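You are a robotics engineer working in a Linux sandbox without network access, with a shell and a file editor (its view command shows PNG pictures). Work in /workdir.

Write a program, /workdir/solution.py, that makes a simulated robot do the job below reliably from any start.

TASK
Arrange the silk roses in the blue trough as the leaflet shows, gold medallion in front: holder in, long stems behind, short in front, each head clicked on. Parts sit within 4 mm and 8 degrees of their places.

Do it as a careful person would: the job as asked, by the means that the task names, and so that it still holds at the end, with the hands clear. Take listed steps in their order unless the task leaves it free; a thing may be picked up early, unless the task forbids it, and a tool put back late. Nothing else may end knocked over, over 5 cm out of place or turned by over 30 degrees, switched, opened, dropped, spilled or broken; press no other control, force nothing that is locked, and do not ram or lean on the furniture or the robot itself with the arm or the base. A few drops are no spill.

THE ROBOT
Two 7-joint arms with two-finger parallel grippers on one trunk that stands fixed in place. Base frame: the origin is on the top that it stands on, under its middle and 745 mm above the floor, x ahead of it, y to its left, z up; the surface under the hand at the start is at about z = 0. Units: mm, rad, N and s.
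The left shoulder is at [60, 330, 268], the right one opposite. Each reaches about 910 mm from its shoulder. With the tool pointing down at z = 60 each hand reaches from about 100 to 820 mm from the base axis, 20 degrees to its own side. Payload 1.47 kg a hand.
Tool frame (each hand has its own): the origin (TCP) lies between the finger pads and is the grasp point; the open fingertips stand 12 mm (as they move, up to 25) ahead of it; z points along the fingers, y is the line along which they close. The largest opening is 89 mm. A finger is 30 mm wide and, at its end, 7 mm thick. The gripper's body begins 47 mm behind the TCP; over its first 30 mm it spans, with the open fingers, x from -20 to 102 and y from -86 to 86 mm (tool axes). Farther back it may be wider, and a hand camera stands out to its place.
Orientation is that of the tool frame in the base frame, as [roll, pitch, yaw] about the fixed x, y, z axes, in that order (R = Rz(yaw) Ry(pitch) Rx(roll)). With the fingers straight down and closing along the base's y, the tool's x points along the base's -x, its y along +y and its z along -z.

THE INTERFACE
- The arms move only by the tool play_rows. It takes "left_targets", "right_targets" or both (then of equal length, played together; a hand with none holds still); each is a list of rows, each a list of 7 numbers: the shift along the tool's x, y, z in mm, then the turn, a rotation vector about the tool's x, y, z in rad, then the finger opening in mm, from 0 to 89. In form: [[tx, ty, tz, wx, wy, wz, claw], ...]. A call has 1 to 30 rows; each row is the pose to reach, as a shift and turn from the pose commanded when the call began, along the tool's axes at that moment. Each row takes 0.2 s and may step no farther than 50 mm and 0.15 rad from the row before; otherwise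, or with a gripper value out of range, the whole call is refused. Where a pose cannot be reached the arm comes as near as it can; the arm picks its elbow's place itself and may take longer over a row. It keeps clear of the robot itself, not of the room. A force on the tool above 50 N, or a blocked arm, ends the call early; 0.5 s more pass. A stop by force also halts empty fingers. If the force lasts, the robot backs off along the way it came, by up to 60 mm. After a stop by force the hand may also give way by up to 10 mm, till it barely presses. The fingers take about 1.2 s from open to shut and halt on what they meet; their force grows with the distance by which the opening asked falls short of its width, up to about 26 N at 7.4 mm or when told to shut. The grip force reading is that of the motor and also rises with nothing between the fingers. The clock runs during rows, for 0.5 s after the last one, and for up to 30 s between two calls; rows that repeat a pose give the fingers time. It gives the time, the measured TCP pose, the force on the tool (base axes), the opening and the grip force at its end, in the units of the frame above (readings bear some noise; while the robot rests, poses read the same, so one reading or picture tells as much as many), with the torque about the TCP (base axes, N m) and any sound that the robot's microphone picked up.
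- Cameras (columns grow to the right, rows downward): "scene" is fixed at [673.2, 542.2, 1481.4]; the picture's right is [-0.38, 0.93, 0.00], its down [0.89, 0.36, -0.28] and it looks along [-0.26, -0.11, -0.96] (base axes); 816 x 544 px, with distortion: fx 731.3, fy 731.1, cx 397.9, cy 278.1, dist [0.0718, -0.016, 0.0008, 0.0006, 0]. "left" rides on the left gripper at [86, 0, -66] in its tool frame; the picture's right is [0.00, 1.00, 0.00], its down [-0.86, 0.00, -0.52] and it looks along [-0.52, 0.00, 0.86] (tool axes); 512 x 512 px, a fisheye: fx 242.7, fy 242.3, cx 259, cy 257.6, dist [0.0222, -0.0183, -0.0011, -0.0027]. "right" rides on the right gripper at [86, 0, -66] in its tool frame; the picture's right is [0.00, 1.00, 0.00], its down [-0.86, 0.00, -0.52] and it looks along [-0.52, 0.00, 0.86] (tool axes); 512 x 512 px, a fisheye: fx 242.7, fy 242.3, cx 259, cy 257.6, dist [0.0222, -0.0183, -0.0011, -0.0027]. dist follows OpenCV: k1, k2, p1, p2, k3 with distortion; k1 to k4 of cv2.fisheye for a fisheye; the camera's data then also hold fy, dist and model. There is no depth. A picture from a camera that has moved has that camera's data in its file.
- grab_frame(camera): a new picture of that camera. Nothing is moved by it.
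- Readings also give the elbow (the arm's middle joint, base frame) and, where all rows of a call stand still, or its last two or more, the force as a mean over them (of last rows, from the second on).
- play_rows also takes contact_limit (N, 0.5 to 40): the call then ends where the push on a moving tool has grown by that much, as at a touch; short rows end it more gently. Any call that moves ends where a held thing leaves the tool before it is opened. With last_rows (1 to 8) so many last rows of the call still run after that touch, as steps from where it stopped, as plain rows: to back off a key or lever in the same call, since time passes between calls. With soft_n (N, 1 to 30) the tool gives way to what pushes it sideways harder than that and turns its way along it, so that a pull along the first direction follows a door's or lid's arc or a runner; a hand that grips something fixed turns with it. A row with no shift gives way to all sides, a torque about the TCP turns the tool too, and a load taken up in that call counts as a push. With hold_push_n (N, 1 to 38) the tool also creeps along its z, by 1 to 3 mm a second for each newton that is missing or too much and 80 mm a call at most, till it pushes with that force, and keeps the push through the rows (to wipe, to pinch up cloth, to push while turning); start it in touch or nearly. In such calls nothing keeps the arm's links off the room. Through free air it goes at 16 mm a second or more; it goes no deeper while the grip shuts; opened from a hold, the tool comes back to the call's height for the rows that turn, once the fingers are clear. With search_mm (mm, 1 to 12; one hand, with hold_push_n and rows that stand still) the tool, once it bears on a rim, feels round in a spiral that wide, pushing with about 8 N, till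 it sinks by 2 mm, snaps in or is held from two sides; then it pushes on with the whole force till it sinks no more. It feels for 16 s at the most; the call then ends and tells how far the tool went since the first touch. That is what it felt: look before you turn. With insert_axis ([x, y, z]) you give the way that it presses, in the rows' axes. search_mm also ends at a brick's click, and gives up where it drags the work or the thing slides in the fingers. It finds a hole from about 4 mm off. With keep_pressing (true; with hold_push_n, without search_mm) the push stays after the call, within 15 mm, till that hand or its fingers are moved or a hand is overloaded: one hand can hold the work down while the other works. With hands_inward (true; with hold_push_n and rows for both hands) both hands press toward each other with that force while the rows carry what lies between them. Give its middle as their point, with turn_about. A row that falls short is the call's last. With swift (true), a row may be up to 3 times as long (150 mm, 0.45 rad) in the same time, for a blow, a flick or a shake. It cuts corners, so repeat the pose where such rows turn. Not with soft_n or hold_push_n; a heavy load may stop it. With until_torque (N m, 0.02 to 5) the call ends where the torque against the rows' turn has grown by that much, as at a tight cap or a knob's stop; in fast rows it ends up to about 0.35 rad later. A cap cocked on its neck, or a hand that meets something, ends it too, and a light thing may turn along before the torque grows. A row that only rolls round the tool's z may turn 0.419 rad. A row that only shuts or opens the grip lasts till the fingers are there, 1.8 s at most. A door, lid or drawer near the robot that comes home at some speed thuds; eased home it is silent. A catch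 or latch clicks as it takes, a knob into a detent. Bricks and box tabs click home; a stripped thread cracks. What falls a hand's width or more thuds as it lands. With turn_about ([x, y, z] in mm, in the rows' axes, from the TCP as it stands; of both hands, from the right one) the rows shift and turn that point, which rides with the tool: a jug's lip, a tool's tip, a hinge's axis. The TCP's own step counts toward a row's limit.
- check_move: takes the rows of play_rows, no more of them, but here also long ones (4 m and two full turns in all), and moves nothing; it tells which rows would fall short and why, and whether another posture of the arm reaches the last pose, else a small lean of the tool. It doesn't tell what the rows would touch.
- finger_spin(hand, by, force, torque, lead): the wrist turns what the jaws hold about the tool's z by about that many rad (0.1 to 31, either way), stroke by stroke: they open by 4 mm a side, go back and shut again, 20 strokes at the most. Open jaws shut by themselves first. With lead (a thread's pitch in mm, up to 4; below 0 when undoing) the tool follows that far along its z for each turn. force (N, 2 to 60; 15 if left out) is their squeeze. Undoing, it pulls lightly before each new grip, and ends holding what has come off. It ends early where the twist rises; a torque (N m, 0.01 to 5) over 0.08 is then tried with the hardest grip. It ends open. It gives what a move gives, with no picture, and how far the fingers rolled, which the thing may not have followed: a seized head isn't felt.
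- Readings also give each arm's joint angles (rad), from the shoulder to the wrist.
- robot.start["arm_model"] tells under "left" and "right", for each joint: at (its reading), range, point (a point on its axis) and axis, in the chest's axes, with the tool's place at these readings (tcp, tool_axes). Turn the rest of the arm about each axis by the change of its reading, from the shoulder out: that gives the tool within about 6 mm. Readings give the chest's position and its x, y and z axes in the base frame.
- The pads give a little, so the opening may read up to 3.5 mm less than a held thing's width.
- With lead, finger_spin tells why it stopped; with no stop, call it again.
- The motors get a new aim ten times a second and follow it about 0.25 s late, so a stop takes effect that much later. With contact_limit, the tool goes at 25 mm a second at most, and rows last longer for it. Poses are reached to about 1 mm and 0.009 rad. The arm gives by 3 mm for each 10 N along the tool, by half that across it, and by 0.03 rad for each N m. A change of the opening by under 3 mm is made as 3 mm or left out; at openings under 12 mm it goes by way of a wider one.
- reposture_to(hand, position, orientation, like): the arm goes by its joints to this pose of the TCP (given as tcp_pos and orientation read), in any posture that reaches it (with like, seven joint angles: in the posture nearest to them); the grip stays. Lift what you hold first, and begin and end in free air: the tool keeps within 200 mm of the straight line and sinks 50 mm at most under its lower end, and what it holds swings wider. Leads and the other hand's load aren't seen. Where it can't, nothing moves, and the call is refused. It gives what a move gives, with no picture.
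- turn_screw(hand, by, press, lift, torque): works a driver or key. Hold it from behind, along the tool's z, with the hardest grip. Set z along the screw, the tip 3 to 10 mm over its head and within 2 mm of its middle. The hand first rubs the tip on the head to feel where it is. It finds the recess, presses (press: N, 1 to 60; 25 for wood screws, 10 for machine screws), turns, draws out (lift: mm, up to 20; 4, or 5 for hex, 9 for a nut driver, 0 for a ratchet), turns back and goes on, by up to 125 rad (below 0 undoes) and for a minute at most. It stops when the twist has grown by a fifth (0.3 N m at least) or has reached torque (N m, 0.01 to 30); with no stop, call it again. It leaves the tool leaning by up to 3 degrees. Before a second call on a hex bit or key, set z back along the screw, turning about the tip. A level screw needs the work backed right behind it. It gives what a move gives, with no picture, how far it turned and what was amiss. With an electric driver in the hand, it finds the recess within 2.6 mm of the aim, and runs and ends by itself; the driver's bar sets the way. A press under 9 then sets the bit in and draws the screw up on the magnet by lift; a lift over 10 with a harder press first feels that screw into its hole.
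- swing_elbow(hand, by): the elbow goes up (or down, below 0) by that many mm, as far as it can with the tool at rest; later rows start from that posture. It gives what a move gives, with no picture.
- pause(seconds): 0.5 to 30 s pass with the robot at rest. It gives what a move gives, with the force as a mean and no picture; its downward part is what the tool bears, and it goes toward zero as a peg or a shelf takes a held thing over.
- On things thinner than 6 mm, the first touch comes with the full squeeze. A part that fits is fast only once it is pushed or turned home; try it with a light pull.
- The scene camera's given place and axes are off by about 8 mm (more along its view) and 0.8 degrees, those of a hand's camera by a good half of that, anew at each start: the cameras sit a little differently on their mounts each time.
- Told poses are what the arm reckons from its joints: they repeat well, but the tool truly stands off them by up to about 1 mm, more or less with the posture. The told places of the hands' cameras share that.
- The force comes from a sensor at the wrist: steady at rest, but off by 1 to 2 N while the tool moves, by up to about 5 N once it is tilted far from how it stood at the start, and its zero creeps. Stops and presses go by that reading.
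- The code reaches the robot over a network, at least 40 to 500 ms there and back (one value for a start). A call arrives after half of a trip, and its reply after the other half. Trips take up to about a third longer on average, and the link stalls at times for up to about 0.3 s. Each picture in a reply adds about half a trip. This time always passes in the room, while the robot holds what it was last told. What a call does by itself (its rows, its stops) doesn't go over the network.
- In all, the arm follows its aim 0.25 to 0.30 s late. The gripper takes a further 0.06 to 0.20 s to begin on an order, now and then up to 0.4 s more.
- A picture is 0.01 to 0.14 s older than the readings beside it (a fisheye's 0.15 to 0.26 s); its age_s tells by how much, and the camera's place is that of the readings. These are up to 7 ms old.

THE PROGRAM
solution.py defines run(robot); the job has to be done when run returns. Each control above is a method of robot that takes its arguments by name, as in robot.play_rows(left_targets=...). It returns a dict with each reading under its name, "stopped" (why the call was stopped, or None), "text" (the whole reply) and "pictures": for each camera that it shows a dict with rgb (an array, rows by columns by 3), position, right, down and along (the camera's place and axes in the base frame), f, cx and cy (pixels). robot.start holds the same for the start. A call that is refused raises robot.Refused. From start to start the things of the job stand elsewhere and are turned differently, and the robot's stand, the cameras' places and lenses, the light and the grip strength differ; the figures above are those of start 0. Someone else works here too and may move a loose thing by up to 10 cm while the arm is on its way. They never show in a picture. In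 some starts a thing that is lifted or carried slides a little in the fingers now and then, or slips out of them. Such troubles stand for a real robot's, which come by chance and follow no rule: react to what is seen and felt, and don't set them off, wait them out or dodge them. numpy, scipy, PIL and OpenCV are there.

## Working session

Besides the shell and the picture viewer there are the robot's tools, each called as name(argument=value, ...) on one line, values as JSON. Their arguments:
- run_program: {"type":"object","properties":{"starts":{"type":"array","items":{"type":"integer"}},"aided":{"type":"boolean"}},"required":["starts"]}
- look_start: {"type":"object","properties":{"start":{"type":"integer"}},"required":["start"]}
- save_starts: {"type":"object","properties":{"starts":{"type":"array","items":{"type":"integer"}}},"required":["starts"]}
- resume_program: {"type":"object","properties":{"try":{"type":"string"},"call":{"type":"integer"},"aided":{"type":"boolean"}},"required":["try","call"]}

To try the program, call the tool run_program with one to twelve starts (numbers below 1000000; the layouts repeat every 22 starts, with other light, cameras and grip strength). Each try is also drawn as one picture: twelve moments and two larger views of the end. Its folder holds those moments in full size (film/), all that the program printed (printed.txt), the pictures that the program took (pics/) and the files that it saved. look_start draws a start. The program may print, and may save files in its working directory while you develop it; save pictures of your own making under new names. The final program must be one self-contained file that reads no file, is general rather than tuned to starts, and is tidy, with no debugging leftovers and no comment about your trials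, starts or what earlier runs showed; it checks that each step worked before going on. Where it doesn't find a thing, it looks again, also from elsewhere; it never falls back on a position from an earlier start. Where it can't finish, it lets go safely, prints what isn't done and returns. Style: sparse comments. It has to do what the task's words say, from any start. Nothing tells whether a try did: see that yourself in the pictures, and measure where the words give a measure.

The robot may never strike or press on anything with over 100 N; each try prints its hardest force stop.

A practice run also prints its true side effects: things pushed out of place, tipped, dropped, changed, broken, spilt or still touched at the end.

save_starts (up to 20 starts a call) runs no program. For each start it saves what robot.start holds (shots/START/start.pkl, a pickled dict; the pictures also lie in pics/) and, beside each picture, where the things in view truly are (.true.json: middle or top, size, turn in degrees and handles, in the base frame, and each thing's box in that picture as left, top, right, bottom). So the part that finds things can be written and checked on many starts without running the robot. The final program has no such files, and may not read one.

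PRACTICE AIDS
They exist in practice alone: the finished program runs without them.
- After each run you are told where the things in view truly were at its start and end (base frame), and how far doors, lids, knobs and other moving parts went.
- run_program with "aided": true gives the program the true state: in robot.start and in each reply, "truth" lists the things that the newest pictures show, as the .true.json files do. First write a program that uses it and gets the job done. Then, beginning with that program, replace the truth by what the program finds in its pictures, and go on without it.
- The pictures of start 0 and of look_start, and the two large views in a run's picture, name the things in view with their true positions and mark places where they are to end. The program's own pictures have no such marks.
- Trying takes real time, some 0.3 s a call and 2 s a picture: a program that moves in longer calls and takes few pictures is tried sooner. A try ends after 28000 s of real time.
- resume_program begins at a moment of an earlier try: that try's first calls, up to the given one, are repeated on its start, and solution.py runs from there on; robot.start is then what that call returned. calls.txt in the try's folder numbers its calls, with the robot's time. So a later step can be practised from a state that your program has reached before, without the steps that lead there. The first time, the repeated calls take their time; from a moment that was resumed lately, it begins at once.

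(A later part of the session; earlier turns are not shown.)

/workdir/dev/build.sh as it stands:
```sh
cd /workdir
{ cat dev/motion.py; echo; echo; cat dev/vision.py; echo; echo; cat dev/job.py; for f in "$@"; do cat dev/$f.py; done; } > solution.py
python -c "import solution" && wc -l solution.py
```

View /workdir/runs/086_start2210/film.png

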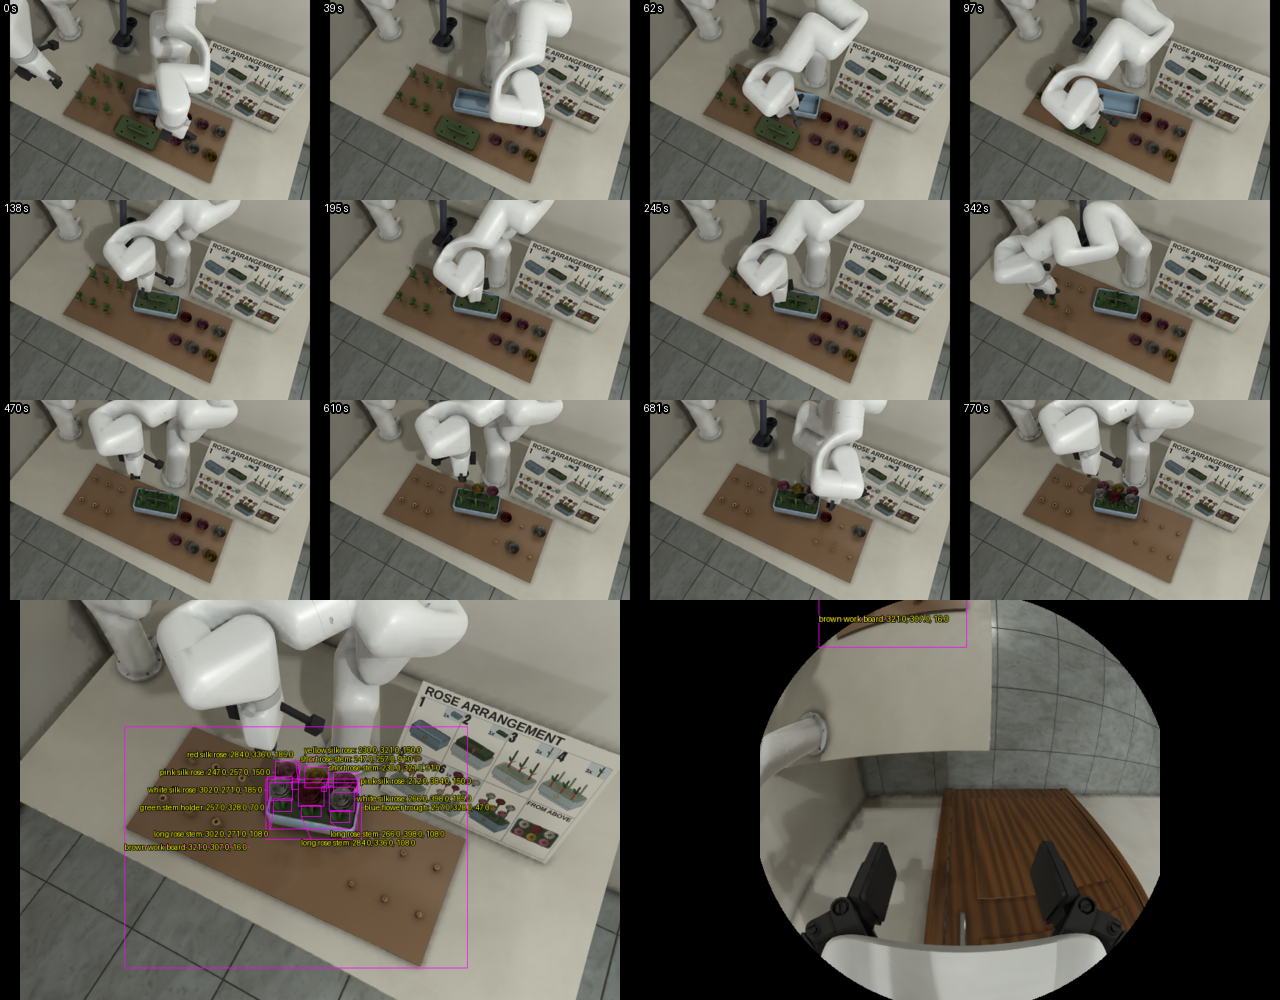

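```bash
cd /workdir; cat > /tmp/e086.txt <<'E'
blue flower trough middle [280.0, 357.0, 47.0], turned 123.0 degrees; green stem holder middle [278.0, 357.0, 70.0], turned 123.0 degrees; long rose stem middle [290.0, 287.0, 108.0], turned 122.0 degrees; long rose stem middle [219.0, 398.0, 108.0], turned 121.0 degrees; long rose stem middle [254.0, 342.0, 108.0], turned 123.0 degrees; short rose stem middle [336.0, 317.0, 91.0], turned 123.0 degrees; short rose stem middle [266.0, 428.0, 91.0], turned 123.0 degrees; short rose stem middle [301.0, 373.0, 91.0], turned 122.0 degrees; white silk rose middle [290.0, 287.0, 185.0], turned 122.0 degrees; red silk rose middle [254.0, 342.0, 185.0], turned 125.0 degrees; white silk rose middle [219.0, 398.0, 185.0], turned 124.0 degrees; pink silk rose middle [336.0, 317.0, 150.0], turned 122.0 degrees; yellow silk rose middle [301.0, 373.0, 150.0], turned 122.0 degrees; pink silk rose middle [266.0, 428.0, 150.0], turned 124.0 degrees
blue flower trough middle [305.0, 272.0, 47.0], turned 88.0 degrees; green stem holder middle [305.0, 272.0, 70.0], turned -93.0 degrees; long rose stem middle [274.0, 208.0, 108.0], turned 86.0 degrees; long rose stem middle [280.0, 340.0, 108.0], turned 87.0 degrees; short rose stem middle [329.0, 205.0, 91.0], turned 87.0 degrees; short rose stem middle [336.0, 337.0, 91.0], turned 87.0 degrees; short rose stem middle [333.0, 270.0, 91.0], turned 87.0 degrees; white silk rose middle [274.0, 208.0, 185.0], turned 88.0 degrees; red silk rose middle [276.0, 273.0, 185.0], turned 88.0 degrees; white silk rose middle [281.0, 340.0, 185.0], turned 88.0 degrees; pink silk rose middle [329.0, 205.0, 150.0], turned 88.0 degrees; yellow silk rose middle [333.0, 270.0, 150.0], turned 88.0 degrees; pink silk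 rose middle [336.0, 337.0, 150.0], turned 88.0 degrees
blue flower trough middle [305.0, 311.0, 47.0], turned 89.0 degrees; green stem holder middle [307.0, 313.0, 70.0], turned 89.0 degrees; long rose stem middle [278.0, 248.0, 108.0], turned 89.0 degrees; long rose stem middle [281.0, 381.0, 108.0], turned 88.0 degrees; long rose stem middle [280.0, 314.0, 108.0], turned 87.0 degrees; short rose stem middle [334.0, 247.0, 91.0], turned 89.0 degrees; short rose stem middle [338.0, 379.0, 91.0], turned 89.0 degrees; short rose stem middle [335.0, 313.0, 91.0], turned 88.0 degrees; white silk rose middle [278.0, 248.0, 185.0], turned 88.0 degrees; red silk rose middle [280.0, 314.0, 185.0], turned 87.0 degrees; white silk rose middle [281.0, 381.0, 185.0], turned 87.0 degrees; pink silk rose middle [334.0, 247.0, 150.0], turned 87.0 degrees; yellow silk rose middle [335.0, 313.0, 150.0], turned 87.0 degrees; pink silk rose middle [338.0, 379.0, 150.0], turned 87.0 degrees
blue flower trough middle [307.0, 272.0, 47.0], turned 89.0 degrees; green stem holder middle [306.0, 272.0, 70.0], turned 90.0 degrees; long rose stem middle [278.0, 206.0, 108.0], turned 89.0 degrees; long rose stem middle [279.0, 338.0, 108.0], turned 90.0 degrees; long rose stem middle [279.0, 273.0, 108.0], turned 90.0 degrees; short rose stem middle [333.0, 207.0, 91.0], turned 89.0 degrees; short rose stem middle [335.0, 338.0, 91.0], turned 90.0 degrees; white silk rose middle [278.0, 206.0, 185.0], turned 90.0 degrees; red silk rose middle [279.0, 273.0, 185.0], turned 90.0 degrees; white silk rose middle [279.0, 338.0, 185.0], turned 90.0 degrees; pink silk rose middle [333.0, 207.0, 150.0], turned 90.0 degrees; yellow silk rose middle [334.0, 272.0, 150.0], turned 89.0 degrees; pink silk rose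 middle [335.0, 338.0, 150.0], turned 91.0 degrees
blue flower trough middle [257.0, 279.0, 47.0], turned 91.0 degrees; green stem holder middle [258.0, 280.0, 70.0], turned 91.0 degrees; long rose stem middle [230.0, 213.0, 108.0], turned 90.0 degrees; long rose stem middle [229.0, 345.0, 108.0], turned 91.0 degrees; long rose stem middle [231.0, 279.0, 108.0], turned 90.0 degrees; short rose stem middle [287.0, 215.0, 91.0], turned 91.0 degrees; short rose stem middle [285.0, 346.0, 91.0], turned 91.0 degrees; short rose stem middle [287.0, 281.0, 91.0], turned 91.0 degrees; white silk rose middle [231.0, 213.0, 185.0], turned 90.0 degrees; red silk rose middle [231.0, 279.0, 185.0], turned 90.0 degrees; white silk rose middle [229.0, 345.0, 185.0], turned 89.0 degrees; pink silk rose middle [287.0, 215.0, 150.0], turned 91.0 degrees; yellow silk rose middle [287.0, 281.0, 150.0], turned 91.0 degrees; pink silk rose middle [285.0, 346.0, 150.0], turned 91.0 degrees
blue flower trough middle [303.0, 328.0, 47.0], turned 86.0 degrees; green stem holder middle [303.0, 328.0, 70.0], turned 86.0 degrees; long rose stem middle [270.0, 264.0, 108.0], turned 85.0 degrees; long rose stem middle [281.0, 396.0, 108.0], turned 87.0 degrees; long rose stem middle [276.0, 331.0, 108.0], turned 86.0 degrees; short rose stem middle [327.0, 261.0, 91.0], turned 85.0 degrees; short rose stem middle [335.0, 392.0, 91.0], turned 85.0 degrees; short rose stem middle [332.0, 326.0, 91.0], turned 85.0 degrees; white silk rose middle [270.0, 264.0, 185.0], turned 84.0 degrees; red silk rose middle [276.0, 331.0, 185.0], turned 85.0 degrees; white silk rose middle [281.0, 396.0, 185.0], turned 86.0 degrees; pink silk rose middle [327.0, 261.0, 150.0], turned 85.0 degrees; yellow silk rose middle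 [332.0, 326.0, 150.0], turned 85.0 degrees; pink silk rose middle [335.0, 392.0, 150.0], turned 84.0 degrees
blue flower trough middle [304.0, 350.0, 47.0], turned 93.0 degrees; green stem holder middle [302.0, 350.0, 70.0], turned 93.0 degrees; long rose stem middle [277.0, 282.0, 108.0], turned 93.0 degrees; long rose stem middle [271.0, 414.0, 108.0], turned 92.0 degrees; long rose stem middle [274.0, 348.0, 108.0], turned 92.0 degrees; short rose stem middle [334.0, 286.0, 91.0], turned 92.0 degrees; short rose stem middle [326.0, 418.0, 91.0], turned 92.0 degrees; short rose stem middle [329.0, 351.0, 91.0], turned 92.0 degrees; white silk rose middle [277.0, 282.0, 185.0], turned 93.0 degrees; red silk rose middle [274.0, 348.0, 185.0], turned 92.0 degrees; white silk rose middle [271.0, 415.0, 185.0], turned 93.0 degrees; pink silk rose middle [334.0, 286.0, 150.0], turned 92.0 degrees; yellow silk rose middle [329.0, 351.0, 150.0], turned 92.0 degrees; pink silk rose middle [326.0, 418.0, 150.0], turned 92.0 degrees
blue flower trough middle [309.0, 347.0, 47.0], turned 92.0 degrees; green stem holder middle [310.0, 347.0, 70.0], turned -89.0 degrees; long rose stem middle [282.0, 281.0, 108.0], turned 89.0 degrees; long rose stem middle [281.0, 413.0, 108.0], turned 92.0 degrees; long rose stem middle [282.0, 347.0, 108.0], turned 91.0 degrees; short rose stem middle [338.0, 282.0, 91.0], turned 92.0 degrees; short rose stem middle [336.0, 413.0, 91.0], turned 90.0 degrees; short rose stem middle [337.0, 347.0, 91.0], turned 90.0 degrees; white silk rose middle [282.0, 281.0, 185.0], turned 90.0 degrees; red silk rose middle [282.0, 347.0, 185.0], turned 90.0 degrees; white silk rose middle [281.0, 413.0, 185.0], turned 91.0 degrees; pink silk rose middle [338.0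, 282.0, 150.0], turned 91.0 degrees; yellow silk rose middle [337.0, 347.0, 150.0], turned 90.0 degrees; pink silk rose middle [336.0, 413.0, 150.0], turned 90.0 degrees
blue flower trough middle [307.0, 278.0, 47.0], turned 90.0 degrees; green stem holder middle [306.0, 278.0, 70.0], turned 91.0 degrees; long rose stem middle [279.0, 212.0, 108.0], turned 91.0 degrees; long rose stem middle [278.0, 343.0, 108.0], turned 89.0 degrees; long rose stem middle [278.0, 278.0, 108.0], turned 90.0 degrees; short rose stem middle [335.0, 213.0, 91.0], turned 90.0 degrees; short rose stem middle [333.0, 345.0, 91.0], turned 90.0 degrees; short rose stem middle [334.0, 278.0, 91.0], turned 91.0 degrees; white silk rose middle [279.0, 212.0, 185.0], turned 92.0 degrees; red silk rose middle [278.0, 278.0, 185.0], turned 91.0 degrees; white silk rose middle [278.0, 343.0, 185.0], turned 91.0 degrees; pink silk rose middle [335.0, 213.0, 150.0], turned 92.0 degrees; yellow silk rose middle [334.0, 278.0, 150.0], turned 91.0 degrees; pink silk rose middle [333.0, 345.0, 150.0], turned 91.0 degrees
blue flower trough middle [303.0, 331.0, 47.0], turned 87.0 degrees; green stem holder middle [304.0, 331.0, 70.0], turned 87.0 degrees; long rose stem middle [272.0, 267.0, 108.0], turned 87.0 degrees; long rose stem middle [279.0, 398.0, 108.0], turned 89.0 degrees; long rose stem middle [277.0, 331.0, 108.0], turned 87.0 degrees; short rose stem middle [329.0, 264.0, 91.0], turned 86.0 degrees; short rose stem middle [336.0, 396.0, 91.0], turned 87.0 degrees; short rose stem middle [332.0, 330.0, 91.0], turned 88.0 degrees; white silk rose middle [272.0, 267.0, 185.0], turned 86.0 degrees; red silk rose middle [277.0, 331.0, 185.0], turned 85.0 degrees; white silk rose middle [279.0, 398.0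, 185.0], turned 87.0 degrees; pink silk rose middle [329.0, 264.0, 150.0], turned 87.0 degrees; yellow silk rose middle [332.0, 330.0, 150.0], turned 85.0 degrees; pink silk rose middle [336.0, 396.0, 150.0], turned 87.0 degrees
blue flower trough middle [257.0, 328.0, 47.0], turned -75.0 degrees; green stem holder middle [257.0, 328.0, 70.0], turned 105.0 degrees; long rose stem middle [266.0, 398.0, 108.0], turned -75.0 degrees; long rose stem middle [302.0, 271.0, 108.0], turned -75.0 degrees; long rose stem middle [284.0, 336.0, 108.0], turned -71.0 degrees; short rose stem middle [212.0, 384.0, 91.0], turned -75.0 degrees; short rose stem middle [247.0, 257.0, 91.0], turned -74.0 degrees; short rose stem middle [230.0, 321.0, 91.0], turned -69.0 degrees; white silk rose middle [266.0, 398.0, 185.0], turned -76.0 degrees; red silk rose middle [284.0, 336.0, 185.0], turned -76.0 degrees; white silk rose middle [302.0, 271.0, 185.0], turned -76.0 degrees; pink silk rose middle [212.0, 384.0, 150.0], turned -76.0 degrees; yellow silk rose middle [230.0, 321.0, 150.0], turned -75.0 degrees; pink silk rose middle [247.0, 257.0, 150.0], turned -75.0 degrees
E
python dev/judge.py < /tmp/e086.txt; sed -n 40,85p runs/086_start2210/calls.txt | cut -c1-170; ls runs/086_start2210/pics | grep png | sed -n 15,35p
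```

```text
0 OK  holder 2.0 z70 | 2.5 3.4 2.5 2.6 1.8 1.6 | 2.5 3.4 2.5 2.6 1.8 1.6
1 BAD holder 0.0 z70 | 1.2 1.7 -- 1.0 1.3 0.7 | 1.2 1.7 1.0 1.0 2.0 0.7
2 BAD holder 2.8 z70 | 3.3 3.3 3.9 3.2 4.5 4.6 | 3.3 3.3 3.9 3.2 4.5 4.6
3 BAD holder 1.0 z70 | 0.5 1.7 0.5 -- 1.3 1.3 | 0.5 1.7 0.5 1.1 1.3 1.3
4 OK  holder 1.4 z70 | 0.5 1.7 2.1 2.5 1.3 1.3 | 1.0 1.7 2.1 2.5 1.3 1.3
5 OK  holder 0.0 z70 | 0.5 1.0 1.4 1.1 1.3 0.5 | 0.5 1.0 1.4 1.1 1.3 0.5
6 OK  holder 2.0 z70 | 2.6 1.5 2.1 3.0 1.6 2.6 | 2.6 1.5 2.1 3.0 1.7 2.6
7 OK  holder 1.0 z70 | 1.6 1.3 1.4 1.0 2.5 1.6 | 1.6 1.3 1.4 1.0 2.5 1.6
8 OK  holder 1.0 z70 | 0.0 1.0 1.0 1.0 1.4 2.2 | 0.0 1.0 1.0 1.0 1.4 2.2
9 OK  holder 1.0 z70 | 0.6 1.5 2.4 1.1 0.6 1.7 | 0.6 1.5 2.4 1.1 0.6 1.7
10 OK  holder 0.0 z70 | 1.4 1.0 0.8 0.3/y6 1.0 0.0 | 1.4 1.0 0.8 0.3 1.0 0.0
40 65.8 s reposture_to
41 65.9 s grab_frame
42 68.9 s reposture_to
43 69.0 s grab_frame
44 70.2 s reposture_to
45 70.2 s grab_frame
46 71.3 s play_rows
47 74.5 s reposture_to
48 74.6 s grab_frame
49 77.3 s reposture_to
50 80.5 s play_rows
51 80.6 s grab_frame
52 82.7 s play_rows
53 84.6 s play_rows
54 86.2 s play_rows
55 87.9 s play_rows
56 90.1 s play_rows
57 91.9 s play_rows
58 94.5 s reposture_to
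59 94.6 s grab_frame
60 97.3 s reposture_to
61 100.6 s play_rows
62 100.7 s grab_frame
63 101.9 s play_rows
64 103.1 s reposture_to
65 106.3 s play_rows
66 106.4 s grab_frame
67 108.4 s play_rows
68 110.4 s play_rows
69 112.0 s play_rows
70 113.6 s play_rows
71 115.2 s play_rows
72 115.3 s grab_frame
73 116.9 s reposture_to
74 118.4 s reposture_to
75 118.5 s grab_frame
76 121.2 s play_rows
77 121.3 s grab_frame
78 122.7 s play_rows
79 123.7 s play_rows
80 124.7 s play_rows
81 125.7 s play_rows
82 127.5 s play_rows
83 130.3 s play_rows
84 131.9 s play_rows
85 133.5 s play_rows
040_left.png
042_left.png
045_left.png
048_left.png
051_left.png
054_left.png
056_left.png
060_left.png
064_left.png
074_left.png
078_left.png
083_left.png
090_left.png
094_left.png
096_left.png
109_left.png
114_left.png
116_left.png
119_left.png
121_left.png
123_left.png
```

```bash
cd /workdir; cat dev/dbg.py; echo ------; cat dev/qlog.py; echo ------; cat dev/press.py; ls dev; ls runs/086_start2202/pics | grep png | tail -8
```

```text
import json, pickle, traceback, sys as _sys
np.set_printoptions(precision=2, suppress=True, linewidth=200)
LOG = []; TXT = open('dbg.txt', 'w'); STATE = {'t': 0, 'truth': []}
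def note(*a): print('%6.1f' % STATE['t'], *a, file=TXT, flush=True)
_read = Arm.read
def read(s, rep):
    _read(s, rep); STATE['t'] = rep['time_s']
    x = [l[:160] for l in rep['text'].split('\n') if not l.startswith(('right_', 'left_', 'chest', 'time', 'left joints', 'right joints')) and not any(k in l for k in ('picture', 'hardest press', 'stops so far'))]
    if x: note('  X', s.p, s.force, x)
Arm.read = read
def look(s):
    rep = s.robot.grab_frame(camera='left'); STATE['truth'] = rep.get('truth', [])
    f = _sys._getframe(1); tag = f.f_code.co_name + '<' + f.f_back.f_code.co_name
    LOG.append(dict(tag=tag, truth=STATE['truth'], p=s.arm.p.tolist(), R=s.arm.R.tolist(), yaw=s.arm.yaw, gap=s.arm.gap, t=STATE['t'], q=s.arm.q.tolist(), mount=s.mount.tolist(),
                    held=s.held and [s.held.kind, s.held.p.tolist(), s.held.R.tolist()], placed=[[t.kind, t.p.tolist(), t.R.tolist()] for t in s.placed()]))
    json.dump(LOG, open('log.json', 'w'))
    note('look', len(LOG) - 1, tag, s.arm.p, round(s.arm.yaw, 2), s.arm.gap)
    return View(rep['pictures']['left'], s.arm, s.mount)
Job.look = look
def truth_of(t):
    key = {'long': 'rose stem', 'short': 'rose stem', 'trough': 'trough', 'holder': 'holder'}.get(t.kind, 'silk')
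    c = t.point([0, 0, {'long': 64, 'short': 46.5, 'trough': 47, 'holder': -10}.get(t.kind, -10.5)])
    T = [u for u in STATE['truth'] if key in u['name']]
    if not T: return ''
    u = min(T, key=lambda u: np.linalg.norm(c - u['centre']))
    return 'err %s yaw %.1f tilt %.1f/%d' % (c - u['centre'], wrap(math.degrees(t.yaw) - u['yaw'], 360 if t.kind in LENGTH else 180), math.degrees(t.lean), u['tilt'])
_fit = fit
def fit(views, cover, thing, *a, **k):
    r = _fit(views, cover, thing, *a, **k); who = _sys._getframe(1).f_code.co_name
    if who not in ('<listcomp>', '<genexpr>', 'fit_head') and not (who == 'best_fit' and (len(k.get('blurs')) == 1 or r.lean == 0 and r.share > 0.75)):
        note('  fit', who, r.kind, r.p, 'd', r.p - thing.p, 'dyaw %.1f share %.2f' % (math.degrees(wrap(r.yaw - thing.yaw)), r.share), truth_of(r))
    return r
def spy(name, show=lambda s, r: ''):
    f = getattr(Job, name)
    def g(s, *a, **k):
        r = f(s, *a, **k); note(name, show(s, r)); return r
    setattr(Job, name, g)
spy('study', lambda s, r: '%s %s yaw %.1f share %.2f %s' % (r.kind, r.p, math.degrees(r.yaw), r.share, truth_of(r)))
spy('spot_board', lambda s, r: '%s %.1f %s' % (s.board.p, math.degrees(s.board.yaw), [(t['centre'], t['yaw']) for t in STATE['truth'] if 'board' in t['name']]))
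spy('prepare', lambda s, r: '%s trough %s %.1f' % (s.mount * [1, 1, 1, 1e3, 1e3, 1e3], s.trough.p, math.degrees(s.trough.yaw)))
spy('sight', lambda s, r: 'held %s' % (s.held.p)); spy('gauge', lambda s, r: 'held %s %s %s' % (s.held.p, truth_of(s.held.on(s.arm)), 'FIRM' * int(s.firm))); spy('spot_hole', lambda s, r: r)
spy('aim', lambda s, r: s.held.on(s.arm).p)
spy('take', lambda s, r: '%s %s gap %.1f' % (s.held.kind, s.held.p, s.arm.gap))
spy('take_stock', lambda s, r: [(t.kind, t.middle().round().tolist(), round(t.lean, 1)) for t in s.loose if t.kind in LENGTH] + [len(s.loose)])
spy('lift', lambda s, r: s.arm.force); spy('peck', lambda s, r: r); spy('put_stem'); spy('stand_up'); spy('put_head'); spy('put_holder')
_cal = calibrate
def calibrate(s):
    r = _cal(s); note('calibrate', len(s), r[0] * [1, 1, 1, 1e3, 1e3, 1e3], r[2], truth_of(r[1])); return r
_init = Trouble.__init__
Trouble.__init__ = lambda s, *a: (note('TROUBLE', *a), Exception.__init__(s, *a))[1]

spy('lay_down', lambda s, r: '%s %s %.0f' % (r.kind, r.middle(), math.degrees(bearing(r.R[:, 2]))))
spy('study_fallen', lambda s, r: '%s %s %.0f lean %.0f share %.2f %s' % (r.kind, r.middle(), math.degrees(bearing(r.R[:, 2])), math.degrees(r.lean), r.share, truth_of(r)))
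spy('grip_fallen', lambda s, r: 'tool z %s held z %s q %s' % (s.arm.R[:, 2], s.held.R[:, 2], s.arm.q))
_run = Job.run
def run_(s):
    try:
        _run(s)
    except Exception:
        note(traceback.format_exc()); print(traceback.format_exc())
    s.look()
Job.run = run_
------

QLOG = []
def _wrap_robot(robot):
    class R:
        Refused, start = robot.Refused, robot.start
        def __getattr__(s, name):
            f = getattr(robot, name)
            def g(**k):
                try: rep = f(**k)
                except robot.Refused as e:
                    QLOG.append(dict(call=name, refused=str(e)[:200], like=k.get('like'))); raise
                if 'left_joint angles' in rep:
                    fr = _sys._getframe(1); st = []
                    while fr and len(st) < 9: st.append(fr.f_code.co_name); fr = fr.f_back
                    QLOG.append(dict(call=name, t=rep['time_s'], q=list(rep['left_joint angles']), like=k.get('like'), by='<'.join(x for x in st if x not in ('g', 'swing', 'travel', 'fly', 'play', '<lambda>')),
                                     lean=[l for l in rep['text'].split('\n') if 'leant' in l]))
                return rep
            return g
    return R()
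def run(robot):
    try: Job(_wrap_robot(robot)).run()
    finally: json.dump(QLOG, open('qlog.json', 'w'))
------

_shift = Arm.shift
def shift_(s, d, *a, **k):
    p0 = s.p.copy(); r = _shift(s, d, *a, **k)
    if k.get('contact_limit') == 19: note('PRESS', s.p - p0, s.force, 'snap' in s.text, (s.stopped or '')[:18], s.q)
    return r
Arm.shift = shift_
_fc = Job.forearm_clear
def fc(s, p, R):
    r = _fc(s, p, R)
    if not r: STATE['fc'] = STATE.get('fc', 0) + 1; (STATE['fc'] % 10 == 1) and note('FOREARM', STATE['fc'], p, R[:, 2])
    return r
Job.forearm_clear = fc
a1.py
a2.py
a3.py
a4.py
a5.py
a6.py
a7.py
a8.py
a9.py
aid.py
aid2_body.py
b1.py
b2.py
b3.py
b4.py
build.sh
c3.npy
cam.py
data.py
dbg.py
drop.py
e1.py
e10.py
e11.py
e12.py
e2.py
e3.py
e4.py
e5.py
e6.py
e7.py
e8.py
e9.py
edit.py
final.py
final_v1.txt
hd.py
hdrop.py
hold.py
hprobe.py
hs.sh
job.py
job_v1.bak
job_v2.bak
job_v3.bak
job_v4.bak
job_v5.bak
judge.py
k1.py
k2.py
k3.py
k4.py
k5.py
k6.py
k7.py
kin.py
lay.py
lean.py
mont.py
motion.py
motion_v1.bak
motion_v2.bak
motion_v4.bak
motion_v5.bak
mounts.pkl
off.py
only.py
pecks.sh
pk.py
pk2.py
pk3.py
press.py
qlog.py
rec.sh
res.py
show.sh
solution_v3.bak
t1.py
t10.py
t11.py
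t2.py
t3.py
t4.py
t5.py
t6.py
t7.py
t8.py
t9.py
tmp.py
u1.py
u10.py
u2.py
u3.py
u4.py
u5.py
u6.py
u7.py
u8.py
u9.py
vis0.py
vision.py
vision_v1.bak
vision_v2.bak
vision_v3.bak
vision_v4.bak
vl.py
w1.py
w10.py
w11.py
w12.py
w13.py
w14.py
w15.py
w16.py
w2.py
w3.py
w4.py
w5.py
w6.py
w7.py
w8.py
w9.py
x1.py
x2.py
x3.py
x4.py
x5.py
x6.py
x7.py
x8.py
x9.py
xlib.py
y1.py
y2.py
y3.py
y4.py
y5.py
y6.py
y7.py
y8.py
y9.py
z1.py
z10.py
z2.py
z3.py
z4.py
z5.py
z6.py
z7.py
z8.py
z9.py
473_left.png
482_left.png
486_left.png
488_left.png
495_left.png
506_left.png
510_left.png
512_left.png
```

```bash
cd /workdir; ls runs/086_start2210/pics | grep png | head -18; python - <<'E'
from PIL import Image
import glob
f=sorted(glob.glob('runs/086_start2210/pics/*_left.png'))
print(f[14:22])
ims=[Image.open(x) for x in f[16:22]]
W=Image.new('RGB',(512*3,1024))
for k,i in enumerate(ims): W.paste(i,(512*(k%3),512*(k//3)))
W.save('/tmp/m.png')
E
```

```text
000_left.png
000_right.png
000_scene.png
007_left.png
009_left.png
012_left.png
020_left.png
023_left.png
025_left.png
027_left.png
030_left.png
032_left.png
035_left.png
037_left.png
040_left.png
042_left.png
045_left.png
048_left.png
['runs/086_start2210/pics/045_left.png', 'runs/086_start2210/pics/048_left.png', 'runs/086_start2210/pics/051_left.png', 'runs/086_start2210/pics/054_left.png', 'runs/086_start2210/pics/056_left.png', 'runs/086_start2210/pics/060_left.png', 'runs/086_start2210/pics/064_left.png', 'runs/086_start2210/pics/074_left.png']
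```

```bash
cd /workdir; cp solution.py dev/solution_v6.bak; cp dev/job.py dev/job_v6.bak; cp dev/vision.py dev/vision_v6.bak; cp dev/motion.py dev/motion_v6.bak; python - <<'E'
from PIL import Image
import glob
ims=[Image.open(f'runs/086_start2210/pics/{x}_left.png') for x in ('054','056','060','064','074','078')]
W=Image.new('RGB',(512*3,1024))
for k,i in enumerate(ims): W.paste(i,(512*(k%3),512*(k//3)))
W.save('/tmp/m.png')
E
sh dev/build.sh dbg
```

```text
1511 solution.py
```

View /tmp/m.png

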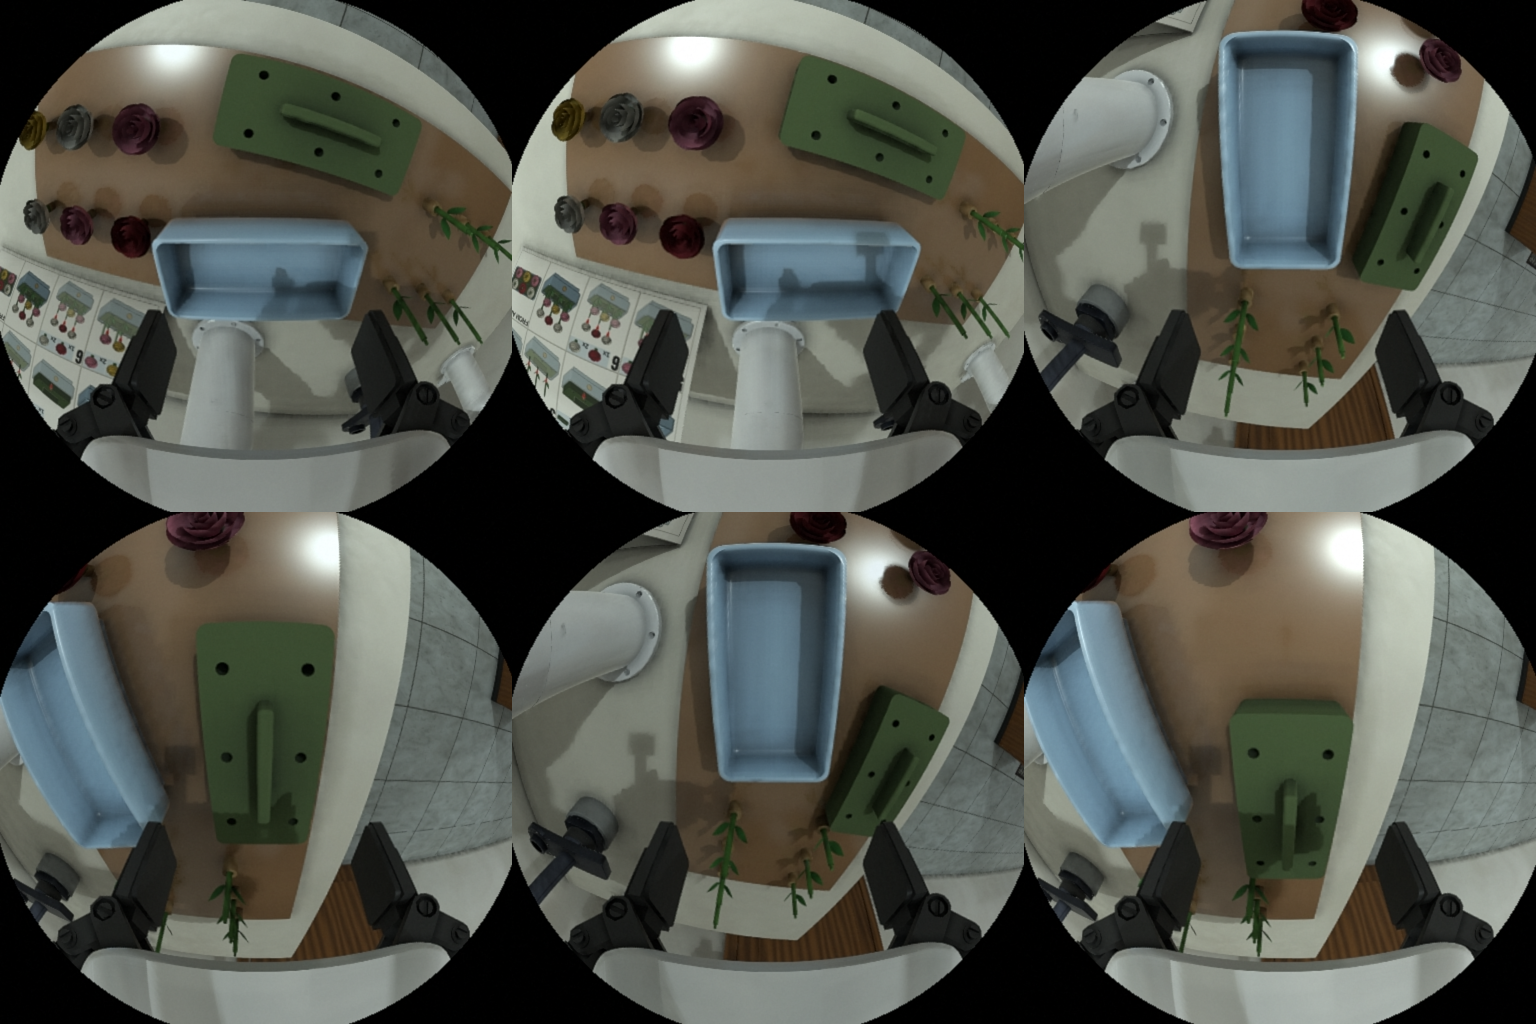

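run_program(starts=[2202,2210], aided=true)

```text
start 2202: the program ran to its end; ended at 744 s after 477 calls; force stops 0; side effects: none; picture: runs/087_start2202/film.png
truly, at the start (base frame, mm): blue flower trough middle [305.0, 311.0, 47.0], turned 89.0 degrees; green stem holder middle [450.0, 308.0, 43.0], turned 89.0 degrees; long rose stem middle [272.0, -18.0, 73.0], turned 179.0 degrees; long rose stem middle [274.0, 57.0, 73.0], turned 179.0 degrees; long rose stem middle [276.0, 132.0, 73.0], turned 179.0 degrees; short rose stem middle [402.0, -21.0, 56.0], turned 179.0 degrees; short rose stem middle [404.0, 54.0, 56.0], turned 179.0 degrees; short rose stem middle [406.0, 129.0, 56.0], turned 179.0 degrees; white silk rose middle [416.0, 566.0, 42.0], turned 89.0 degrees; red silk rose middle [295.0, 487.0, 42.0], turned 89.0 degrees; white silk rose middle [299.0, 651.0, 42.0], turned 89.0 degrees; pink silk rose middle [414.0, 484.0, 42.0], turned 89.0 degrees; yellow silk rose middle [419.0, 648.0, 42.0], turned 89.0 degrees; pink silk rose middle [297.0, 569.0, 42.0], turned 89.0 degrees; rose leaflet middle [-19.0, 661.0, 133.0], turned 79.0 degrees; brown work board middle [350.0, 310.0, 16.0], turned 89.0 degrees
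truly, at the end (base frame, mm): blue flower trough middle [305.0, 311.0, 47.0], turned 89.0 degrees; green stem holder middle [305.0, 312.0, 70.0], turned 88.0 degrees; long rose stem middle [275.0, 247.0, 108.0], turned 89.0 degrees; long rose stem middle [278.0, 379.0, 108.0], turned 88.0 degrees; long rose stem middle [277.0, 312.0, 108.0], turned 88.0 degrees; short rose stem middle [331.0, 246.0, 91.0], turned 88.0 degrees; short rose stem middle [334.0, 377.0, 91.0], turned 88.0 degrees; short rose stem middle [332.0, 312.0, 91.0], turned 87.0 degrees; white silk rose middle [275.0, 247.0, 185.0], turned 89.0 degrees; red silk rose middle [277.0, 312.0, 185.0], turned 88.0 degrees; white silk rose middle [278.0, 379.0, 185.0], turned 87.0 degrees; pink silk rose middle [331.0, 246.0, 150.0], turned 88.0 degrees; yellow silk rose middle [332.0, 312.0, 150.0], turned 88.0 degrees; pink silk rose middle [332.0, 377.0, 150.0], turned 88.0 degrees; brown work board middle [350.0, 310.0, 16.0], turned 89.0 degrees

start 2210: the program ran to its end; ended at 712 s after 452 calls; force stops 0; side effects: none; picture: runs/087_start2210/film.png
truly, at the start (base frame, mm): blue flower trough middle [257.0, 328.0, 47.0], turned -75.0 degrees; green stem holder middle [421.0, 311.0, 43.0], turned 92.0 degrees; long rose stem middle [262.0, -25.0, 73.0], turned -178.0 degrees; long rose stem middle [260.0, 50.0, 73.0], turned -178.0 degrees; long rose stem middle [257.0, 125.0, 73.0], turned -178.0 degrees; short rose stem middle [392.0, -20.0, 56.0], turned -178.0 degrees; short rose stem middle [390.0, 55.0, 56.0], turned -178.0 degrees; short rose stem middle [387.0, 130.0, 56.0], turned -178.0 degrees; white silk rose middle [372.0, 566.0, 42.0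], turned 92.0 degrees; red silk rose middle [255.0, 480.0, 42.0], turned 92.0 degrees; white silk rose middle [249.0, 644.0, 42.0], turned 92.0 degrees; pink silk rose middle [374.0, 484.0, 42.0], turned 92.0 degrees; yellow silk rose middle [369.0, 648.0, 42.0], turned 92.0 degrees; pink silk rose middle [252.0, 562.0, 42.0], turned 92.0 degrees; brown work board middle [321.0, 307.0, 16.0], turned 92.0 degrees
truly, at the end (base frame, mm): blue flower trough middle [257.0, 328.0, 47.0], turned -75.0 degrees; green stem holder middle [255.0, 328.0, 70.0], turned 105.0 degrees; long rose stem middle [265.0, 400.0, 108.0], turned -75.0 degrees; long rose stem middle [299.0, 272.0, 108.0], turned -74.0 degrees; long rose stem middle [282.0, 335.0, 108.0], turned -76.0 degrees; short rose stem middle [211.0, 385.0, 91.0], turned -76.0 degrees; short rose stem middle [245.0, 257.0, 91.0], turned -75.0 degrees; short rose stem middle [227.0, 321.0, 91.0], turned -75.0 degrees; white silk rose middle [265.0, 400.0, 185.0], turned -76.0 degrees; red silk rose middle [282.0, 335.0, 185.0], turned -77.0 degrees; white silk rose middle [299.0, 272.0, 185.0], turned -76.0 degrees; pink silk rose middle [211.0, 385.0, 150.0], turned -77.0 degrees; yellow silk rose middle [227.0, 321.0, 150.0], turned -77.0 degrees; pink silk rose middle [245.0, 257.0, 150.0], turned -76.0 degrees; brown work board middle [321.0, 307.0, 16.0], turned 92.0 degrees; rose leaflet middle [24.0, 654.0, 133.0], turned 90.0 degrees
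```

```bash
cd /workdir; grep -n -E "prepare|calibrate|refit_trough|spot_hole|put_head|put_holder|measure|spot_head|pick_head|TROUBLE" runs/087_start2202/dbg.txt | grep -v " look " | cut -c1-200 | head -120
```

```text
17:  60.1 calibrate 6 [-2.3   0.82 -0.7   1.47  1.54  5.61] 0.500365387952845 err [-2.77 -0.14  0.  ] yaw -0.8 tilt 0.0/0
24:  79.9 calibrate 6 [-1.31  0.69 -1.02  0.54 -2.29  1.  ] 0.39960371828607355 err [-2.8  -0.26  0.  ] yaw -0.7 tilt 0.0/0
25:  79.9   fit refit_trough trough [301.55 312.82   0.  ] d [-0.66 -0.59  0.  ] dyaw 0.1 share 0.98 err [-3.45  1.82  0.  ] yaw -0.6 tilt 0.0/0
27:  85.6   fit refit_trough trough [302.3  312.23   0.  ] d [ 0.75 -0.59  0.  ] dyaw -0.1 share 0.97 err [-2.7   1.23  0.  ] yaw -0.7 tilt 0.0/0
28:  85.6   fit refit_trough trough [302.3  312.23   0.  ] d [ 0.75 -0.59  0.  ] dyaw -0.1 share 0.97 err [-2.7   1.23  0.  ] yaw -0.7 tilt 0.0/0
30:  88.7 prepare [-1.31  0.69 -1.02  0.54 -2.29  1.  ] trough [302.3  312.23   0.  ] 88.3
32:  92.8   fit refit_trough trough [302.41 311.88   0.  ] d [ 0.11 -0.35  0.  ] dyaw -0.1 share 0.98 err [-2.59  0.88  0.  ] yaw -0.8 tilt 0.0/0
33:  92.8   fit refit_trough trough [302.41 311.88   0.  ] d [ 0.11 -0.35  0.  ] dyaw -0.1 share 0.98 err [-2.59  0.88  0.  ] yaw -0.8 tilt 0.0/0
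38: 108.4   fit refit_trough trough [300.48 311.54   0.  ] d [-1.93 -0.34  0.  ] dyaw 0.3 share 0.98 err [-4.52  0.54  0.  ] yaw -0.5 tilt 0.0/0
40: 112.1   fit put_holder holder [302.31 310.95 199.53] d [-0.11 -0.95 -0.67] dyaw 0.0 share 0.99 err [-1.74  0.03 -1.47] yaw 0.4 tilt 0.5/0
42: 115.1   fit put_holder holder [302.44 311.96 150.03] d [0.12 0.32 0.2 ] dyaw 0.0 share 0.99 err [-1.6   0.   -0.97] yaw 0.2 tilt 0.3/0
45: 127.8 put_holder 
47: 130.8   fit refit_trough trough [302.87 312.44   0.  ] d [0.45 0.56 0.  ] dyaw 0.0 share 1.00 err [-2.13  1.44  0.  ] yaw -0.8 tilt 0.0/0
65: 177.5   fit refit_trough trough [301.61 311.6    0.  ] d [-0.8  -0.28  0.  ] dyaw 0.2 share 0.98 err [-3.39  0.6   0.  ] yaw -0.6 tilt 0.0/0
66: 177.5 spot_hole [273.16 314.16  80.  ]
68: 182.1 spot_hole [273.86 313.85  80.  ]
72: 183.2 spot_hole [274.09 313.97  80.  ]
87: 220.8   fit refit_trough trough [301.42 312.54   0.  ] d [-0.99  0.66  0.  ] dyaw 0.2 share 0.98 err [-3.58  1.54  0.  ] yaw -0.5 tilt 0.0/0
88: 220.8 spot_hole [273.68 379.28  80.  ]
90: 225.4 spot_hole [274.49 378.79  80.  ]
109: 274.2   fit refit_trough trough [302.05 312.67   0.  ] d [-0.36  0.79  0.  ] dyaw 0.1 share 0.99 err [-2.95  1.67  0.  ] yaw -0.7 tilt 0.0/0
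110: 274.2 spot_hole [270.44 248.32  80.  ]
112: 278.8 spot_hole [270.96 248.31  80.  ]
139: 345.7   fit refit_trough trough [301.75 311.35   0.  ] d [-0.66 -0.53  0.  ] dyaw 0.2 share 0.99 err [-3.25  0.35  0.  ] yaw -0.6 tilt 0.0/0
140: 345.7 spot_hole [328.22 310.46  80.  ]
142: 350.4 spot_hole [328.4  310.43  80.  ]
146: 351.6 spot_hole [328.96 310.62  80.  ]
163: 396.1   fit refit_trough trough [301.8  312.06   0.  ] d [-0.62  0.18  0.  ] dyaw 0.5 share 0.98 err [-3.2   1.06  0.  ] yaw -0.3 tilt 0.0/0
164: 396.1 spot_hole [331.12 376.24  80.  ]
166: 400.6 spot_hole [331.37 375.93  80.  ]
170: 401.8 spot_hole [331.5  375.69  80.  ]
187: 444.6   fit refit_trough trough [300.65 311.88   0.  ] d [-1.76  0.    0.  ] dyaw 0.4 share 0.99 err [-4.35  0.88  0.  ] yaw -0.4 tilt 0.0/0
188: 444.6 spot_hole [328.32 245.98  80.  ]
190: 449.3 spot_hole [329.85 246.65  80.  ]
194: 450.4 spot_hole [329.77 245.89  80.  ]
210: 492.3   fit pick_head pink [411.97 482.79  52.  ] d [-1.42  2.72  0.  ] dyaw 0.0 share 0.96 err [-2.03 -1.21 -0.5 ] yaw -0.8 tilt 0.0/0
212: 494.8   fit pick_head pink [412.46 482.56  52.  ] d [ 0.49 -0.23  0.  ] dyaw 0.0 share 0.97 err [-1.54 -1.44 -0.5 ] yaw -0.8 tilt 0.0/0
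216: 507.6   fit refit_trough trough [301.73 311.99   0.  ] d [-0.68  0.11  0.  ] dyaw 0.1 share 0.99 err [-3.27  0.99  0.  ] yaw -0.7 tilt 0.0/0
222: 527.8 put_head 
224: 529.1   fit spot_head pink [327.93 245.74 160.5 ] d [-0.39  0.71  0.  ] dyaw 0.0 share 0.96 err [-3.07  0.74  0.  ] yaw -88.0 tilt 0.0/0
226: 540.3   fit pick_head yellow [417.65 645.81  52.  ] d [-0.91 -2.18  0.  ] dyaw 0.0 share 0.96 err [-1.35 -2.19 -0.5 ] yaw -0.8 tilt 0.0/0
228: 542.8   fit pick_head yellow [417.73 646.23  52.  ] d [0.08 0.42 0.  ] dyaw 0.0 share 0.96 err [-1.27 -1.77 -0.5 ] yaw -0.8 tilt 0.0/0
232: 555.6   fit refit_trough trough [301.63 311.39   0.  ] d [-0.78 -0.49  0.  ] dyaw 0.1 share 0.98 err [-3.37  0.39  0.  ] yaw -0.7 tilt 0.0/0
236: 570.7 put_head 
238: 572.0   fit spot_head yellow [328.17 312.03 160.5 ] d [-2.22  1.03  0.  ] dyaw 0.0 share 0.95 err [-2.83  0.03  0.  ] yaw -88.0 tilt 0.0/0
240: 583.1   fit pick_head pink [294.47 566.47  52.  ] d [0.5  0.68 0.  ] dyaw 0.0 share 0.96 err [-2.53 -2.53 -0.5 ] yaw -0.8 tilt 0.0/0
242: 585.7   fit pick_head pink [294.38 566.92  52.  ] d [-0.09  0.44  0.  ] dyaw 0.0 share 0.97 err [-2.62 -2.08 -0.5 ] yaw -0.8 tilt 0.0/0
246: 595.6   fit refit_trough trough [301.12 312.24   0.  ] d [-1.29  0.36  0.  ] dyaw 0.2 share 0.98 err [-3.88  1.24  0.  ] yaw -0.5 tilt 0.0/0
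250: 609.2 put_head 
252: 610.5   fit spot_head pink [334.21 376.81 160.5 ] d [ 1.75 -0.16  0.  ] dyaw 0.0 share 0.96 err [-2.79 -0.19  0.  ] yaw -87.0 tilt 0.0/0
254: 621.1   fit pick_head white [413.97 563.76  52.  ] d [-2.01 -0.27  0.  ] dyaw 0.0 share 0.96 err [-3.03 -2.24 -0.5 ] yaw -0.8 tilt 0.0/0
256: 623.6   fit pick_head white [414.29 564.3   52.  ] d [0.33 0.53 0.  ] dyaw 0.0 share 0.95 err [-2.71 -1.7  -0.5 ] yaw -0.8 tilt 0.0/0
260: 636.4   fit refit_trough trough [302.8  313.06   0.  ] d [0.39 1.18 0.  ] dyaw 0.1 share 0.99 err [-2.2   2.06  0.  ] yaw -0.7 tilt 0.0/0
264: 649.8 put_head 
266: 651.1   fit spot_head white [274.38 249.2  195.5 ] d [2.02 2.41 0.  ] dyaw 0.0 share 0.97 err [-1.62  2.2   0.  ] yaw -88.0 tilt 0.0/0
268: 660.7   fit pick_head red [291.87 484.44  52.  ] d [ 0.36 -1.39  0.  ] dyaw 0.0 share 0.92 err [-3.13 -2.56 -0.5 ] yaw -0.8 tilt 0.0/0
270: 663.2   fit pick_head red [291.93 484.99  52.  ] d [0.06 0.56 0.  ] dyaw 0.0 share 0.95 err [-3.07 -2.01 -0.5 ] yaw -0.8 tilt 0.0/0
274: 673.2   fit refit_trough trough [302.45 311.33   0.  ] d [ 0.04 -0.55  0.  ] dyaw 0.2 share 0.98 err [-2.55  0.33  0.  ] yaw -0.6 tilt 0.0/0
278: 686.6 put_head 
280: 687.9   fit spot_head red [275.17 313.42 195.5 ] d [0.74 0.67 0.  ] dyaw 0.0 share 0.96 err [-1.83  1.42  0.  ] yaw -88.0 tilt 0.0/0
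282: 698.7   fit pick_head white [296.61 648.55  52.  ] d [ 0.05 -1.19  0.  ] dyaw 0.0 share 0.96 err [-2.39 -2.45 -0.5 ] yaw -0.8 tilt 0.0/0
284: 701.2   fit pick_head white [297.21 649.    52.  ] d [0.6  0.45 0.  ] dyaw 0.0 share 0.94 err [-1.79 -2.   -0.5 ] yaw -0.8 tilt 0.0/0
288: 713.6   fit refit_trough trough [302.08 312.46   0.  ] d [-0.33  0.58  0.  ] dyaw 0.5 share 0.98 err [-2.92  1.46  0.  ] yaw -0.3 tilt 0.0/0
294: 732.9 put_head 
296: 734.2   fit spot_head white [275.57 379.79 195.5 ] d [-0.93  1.06  0.  ] dyaw 0.0 share 0.98 err [-2.43  0.79  0.  ] yaw -87.0 tilt 0.0/0
299: 743.6   fit spot_head pink [327.62 245.29 160.5 ] d [-0.7   0.26  0.  ] dyaw 0.0 share 0.94 err [-3.38 -0.71  0.  ] yaw -88.0 tilt 0.0/0
300: 743.6   fit spot_head yellow [328.65 311.74 160.5 ] d [-1.75  0.74  0.  ] dyaw 0.0 share 0.93 err [-3.35 -0.26  0.  ] yaw -88.0 tilt 0.0/0
301: 743.6   fit spot_head pink [329.01 376.68 160.5 ] d [-3.46 -0.29  0.  ] dyaw 0.0 share 0.92 err [-2.99 -0.32  0.  ] yaw -88.0 tilt 0.0/2
302: 743.6   fit spot_head white [272.99 247.05 195.5 ] d [0.64 0.25 0.  ] dyaw 0.0 share 0.97 err [-2.01  0.05  0.  ] yaw -89.0 tilt 0.0/0
303: 743.6   fit spot_head red [273.96 312.35 195.5 ] d [-0.46 -0.41  0.  ] dyaw 0.0 share 0.91 err [-3.04  0.35  0.  ] yaw -88.0 tilt 0.0/0
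304: 743.6   fit spot_head white [276.06 379.29 195.5 ] d [-0.44  0.56  0.  ] dyaw 0.0 share 0.95 err [-1.94  0.29  0.  ] yaw -87.0 tilt 0.0/0
```

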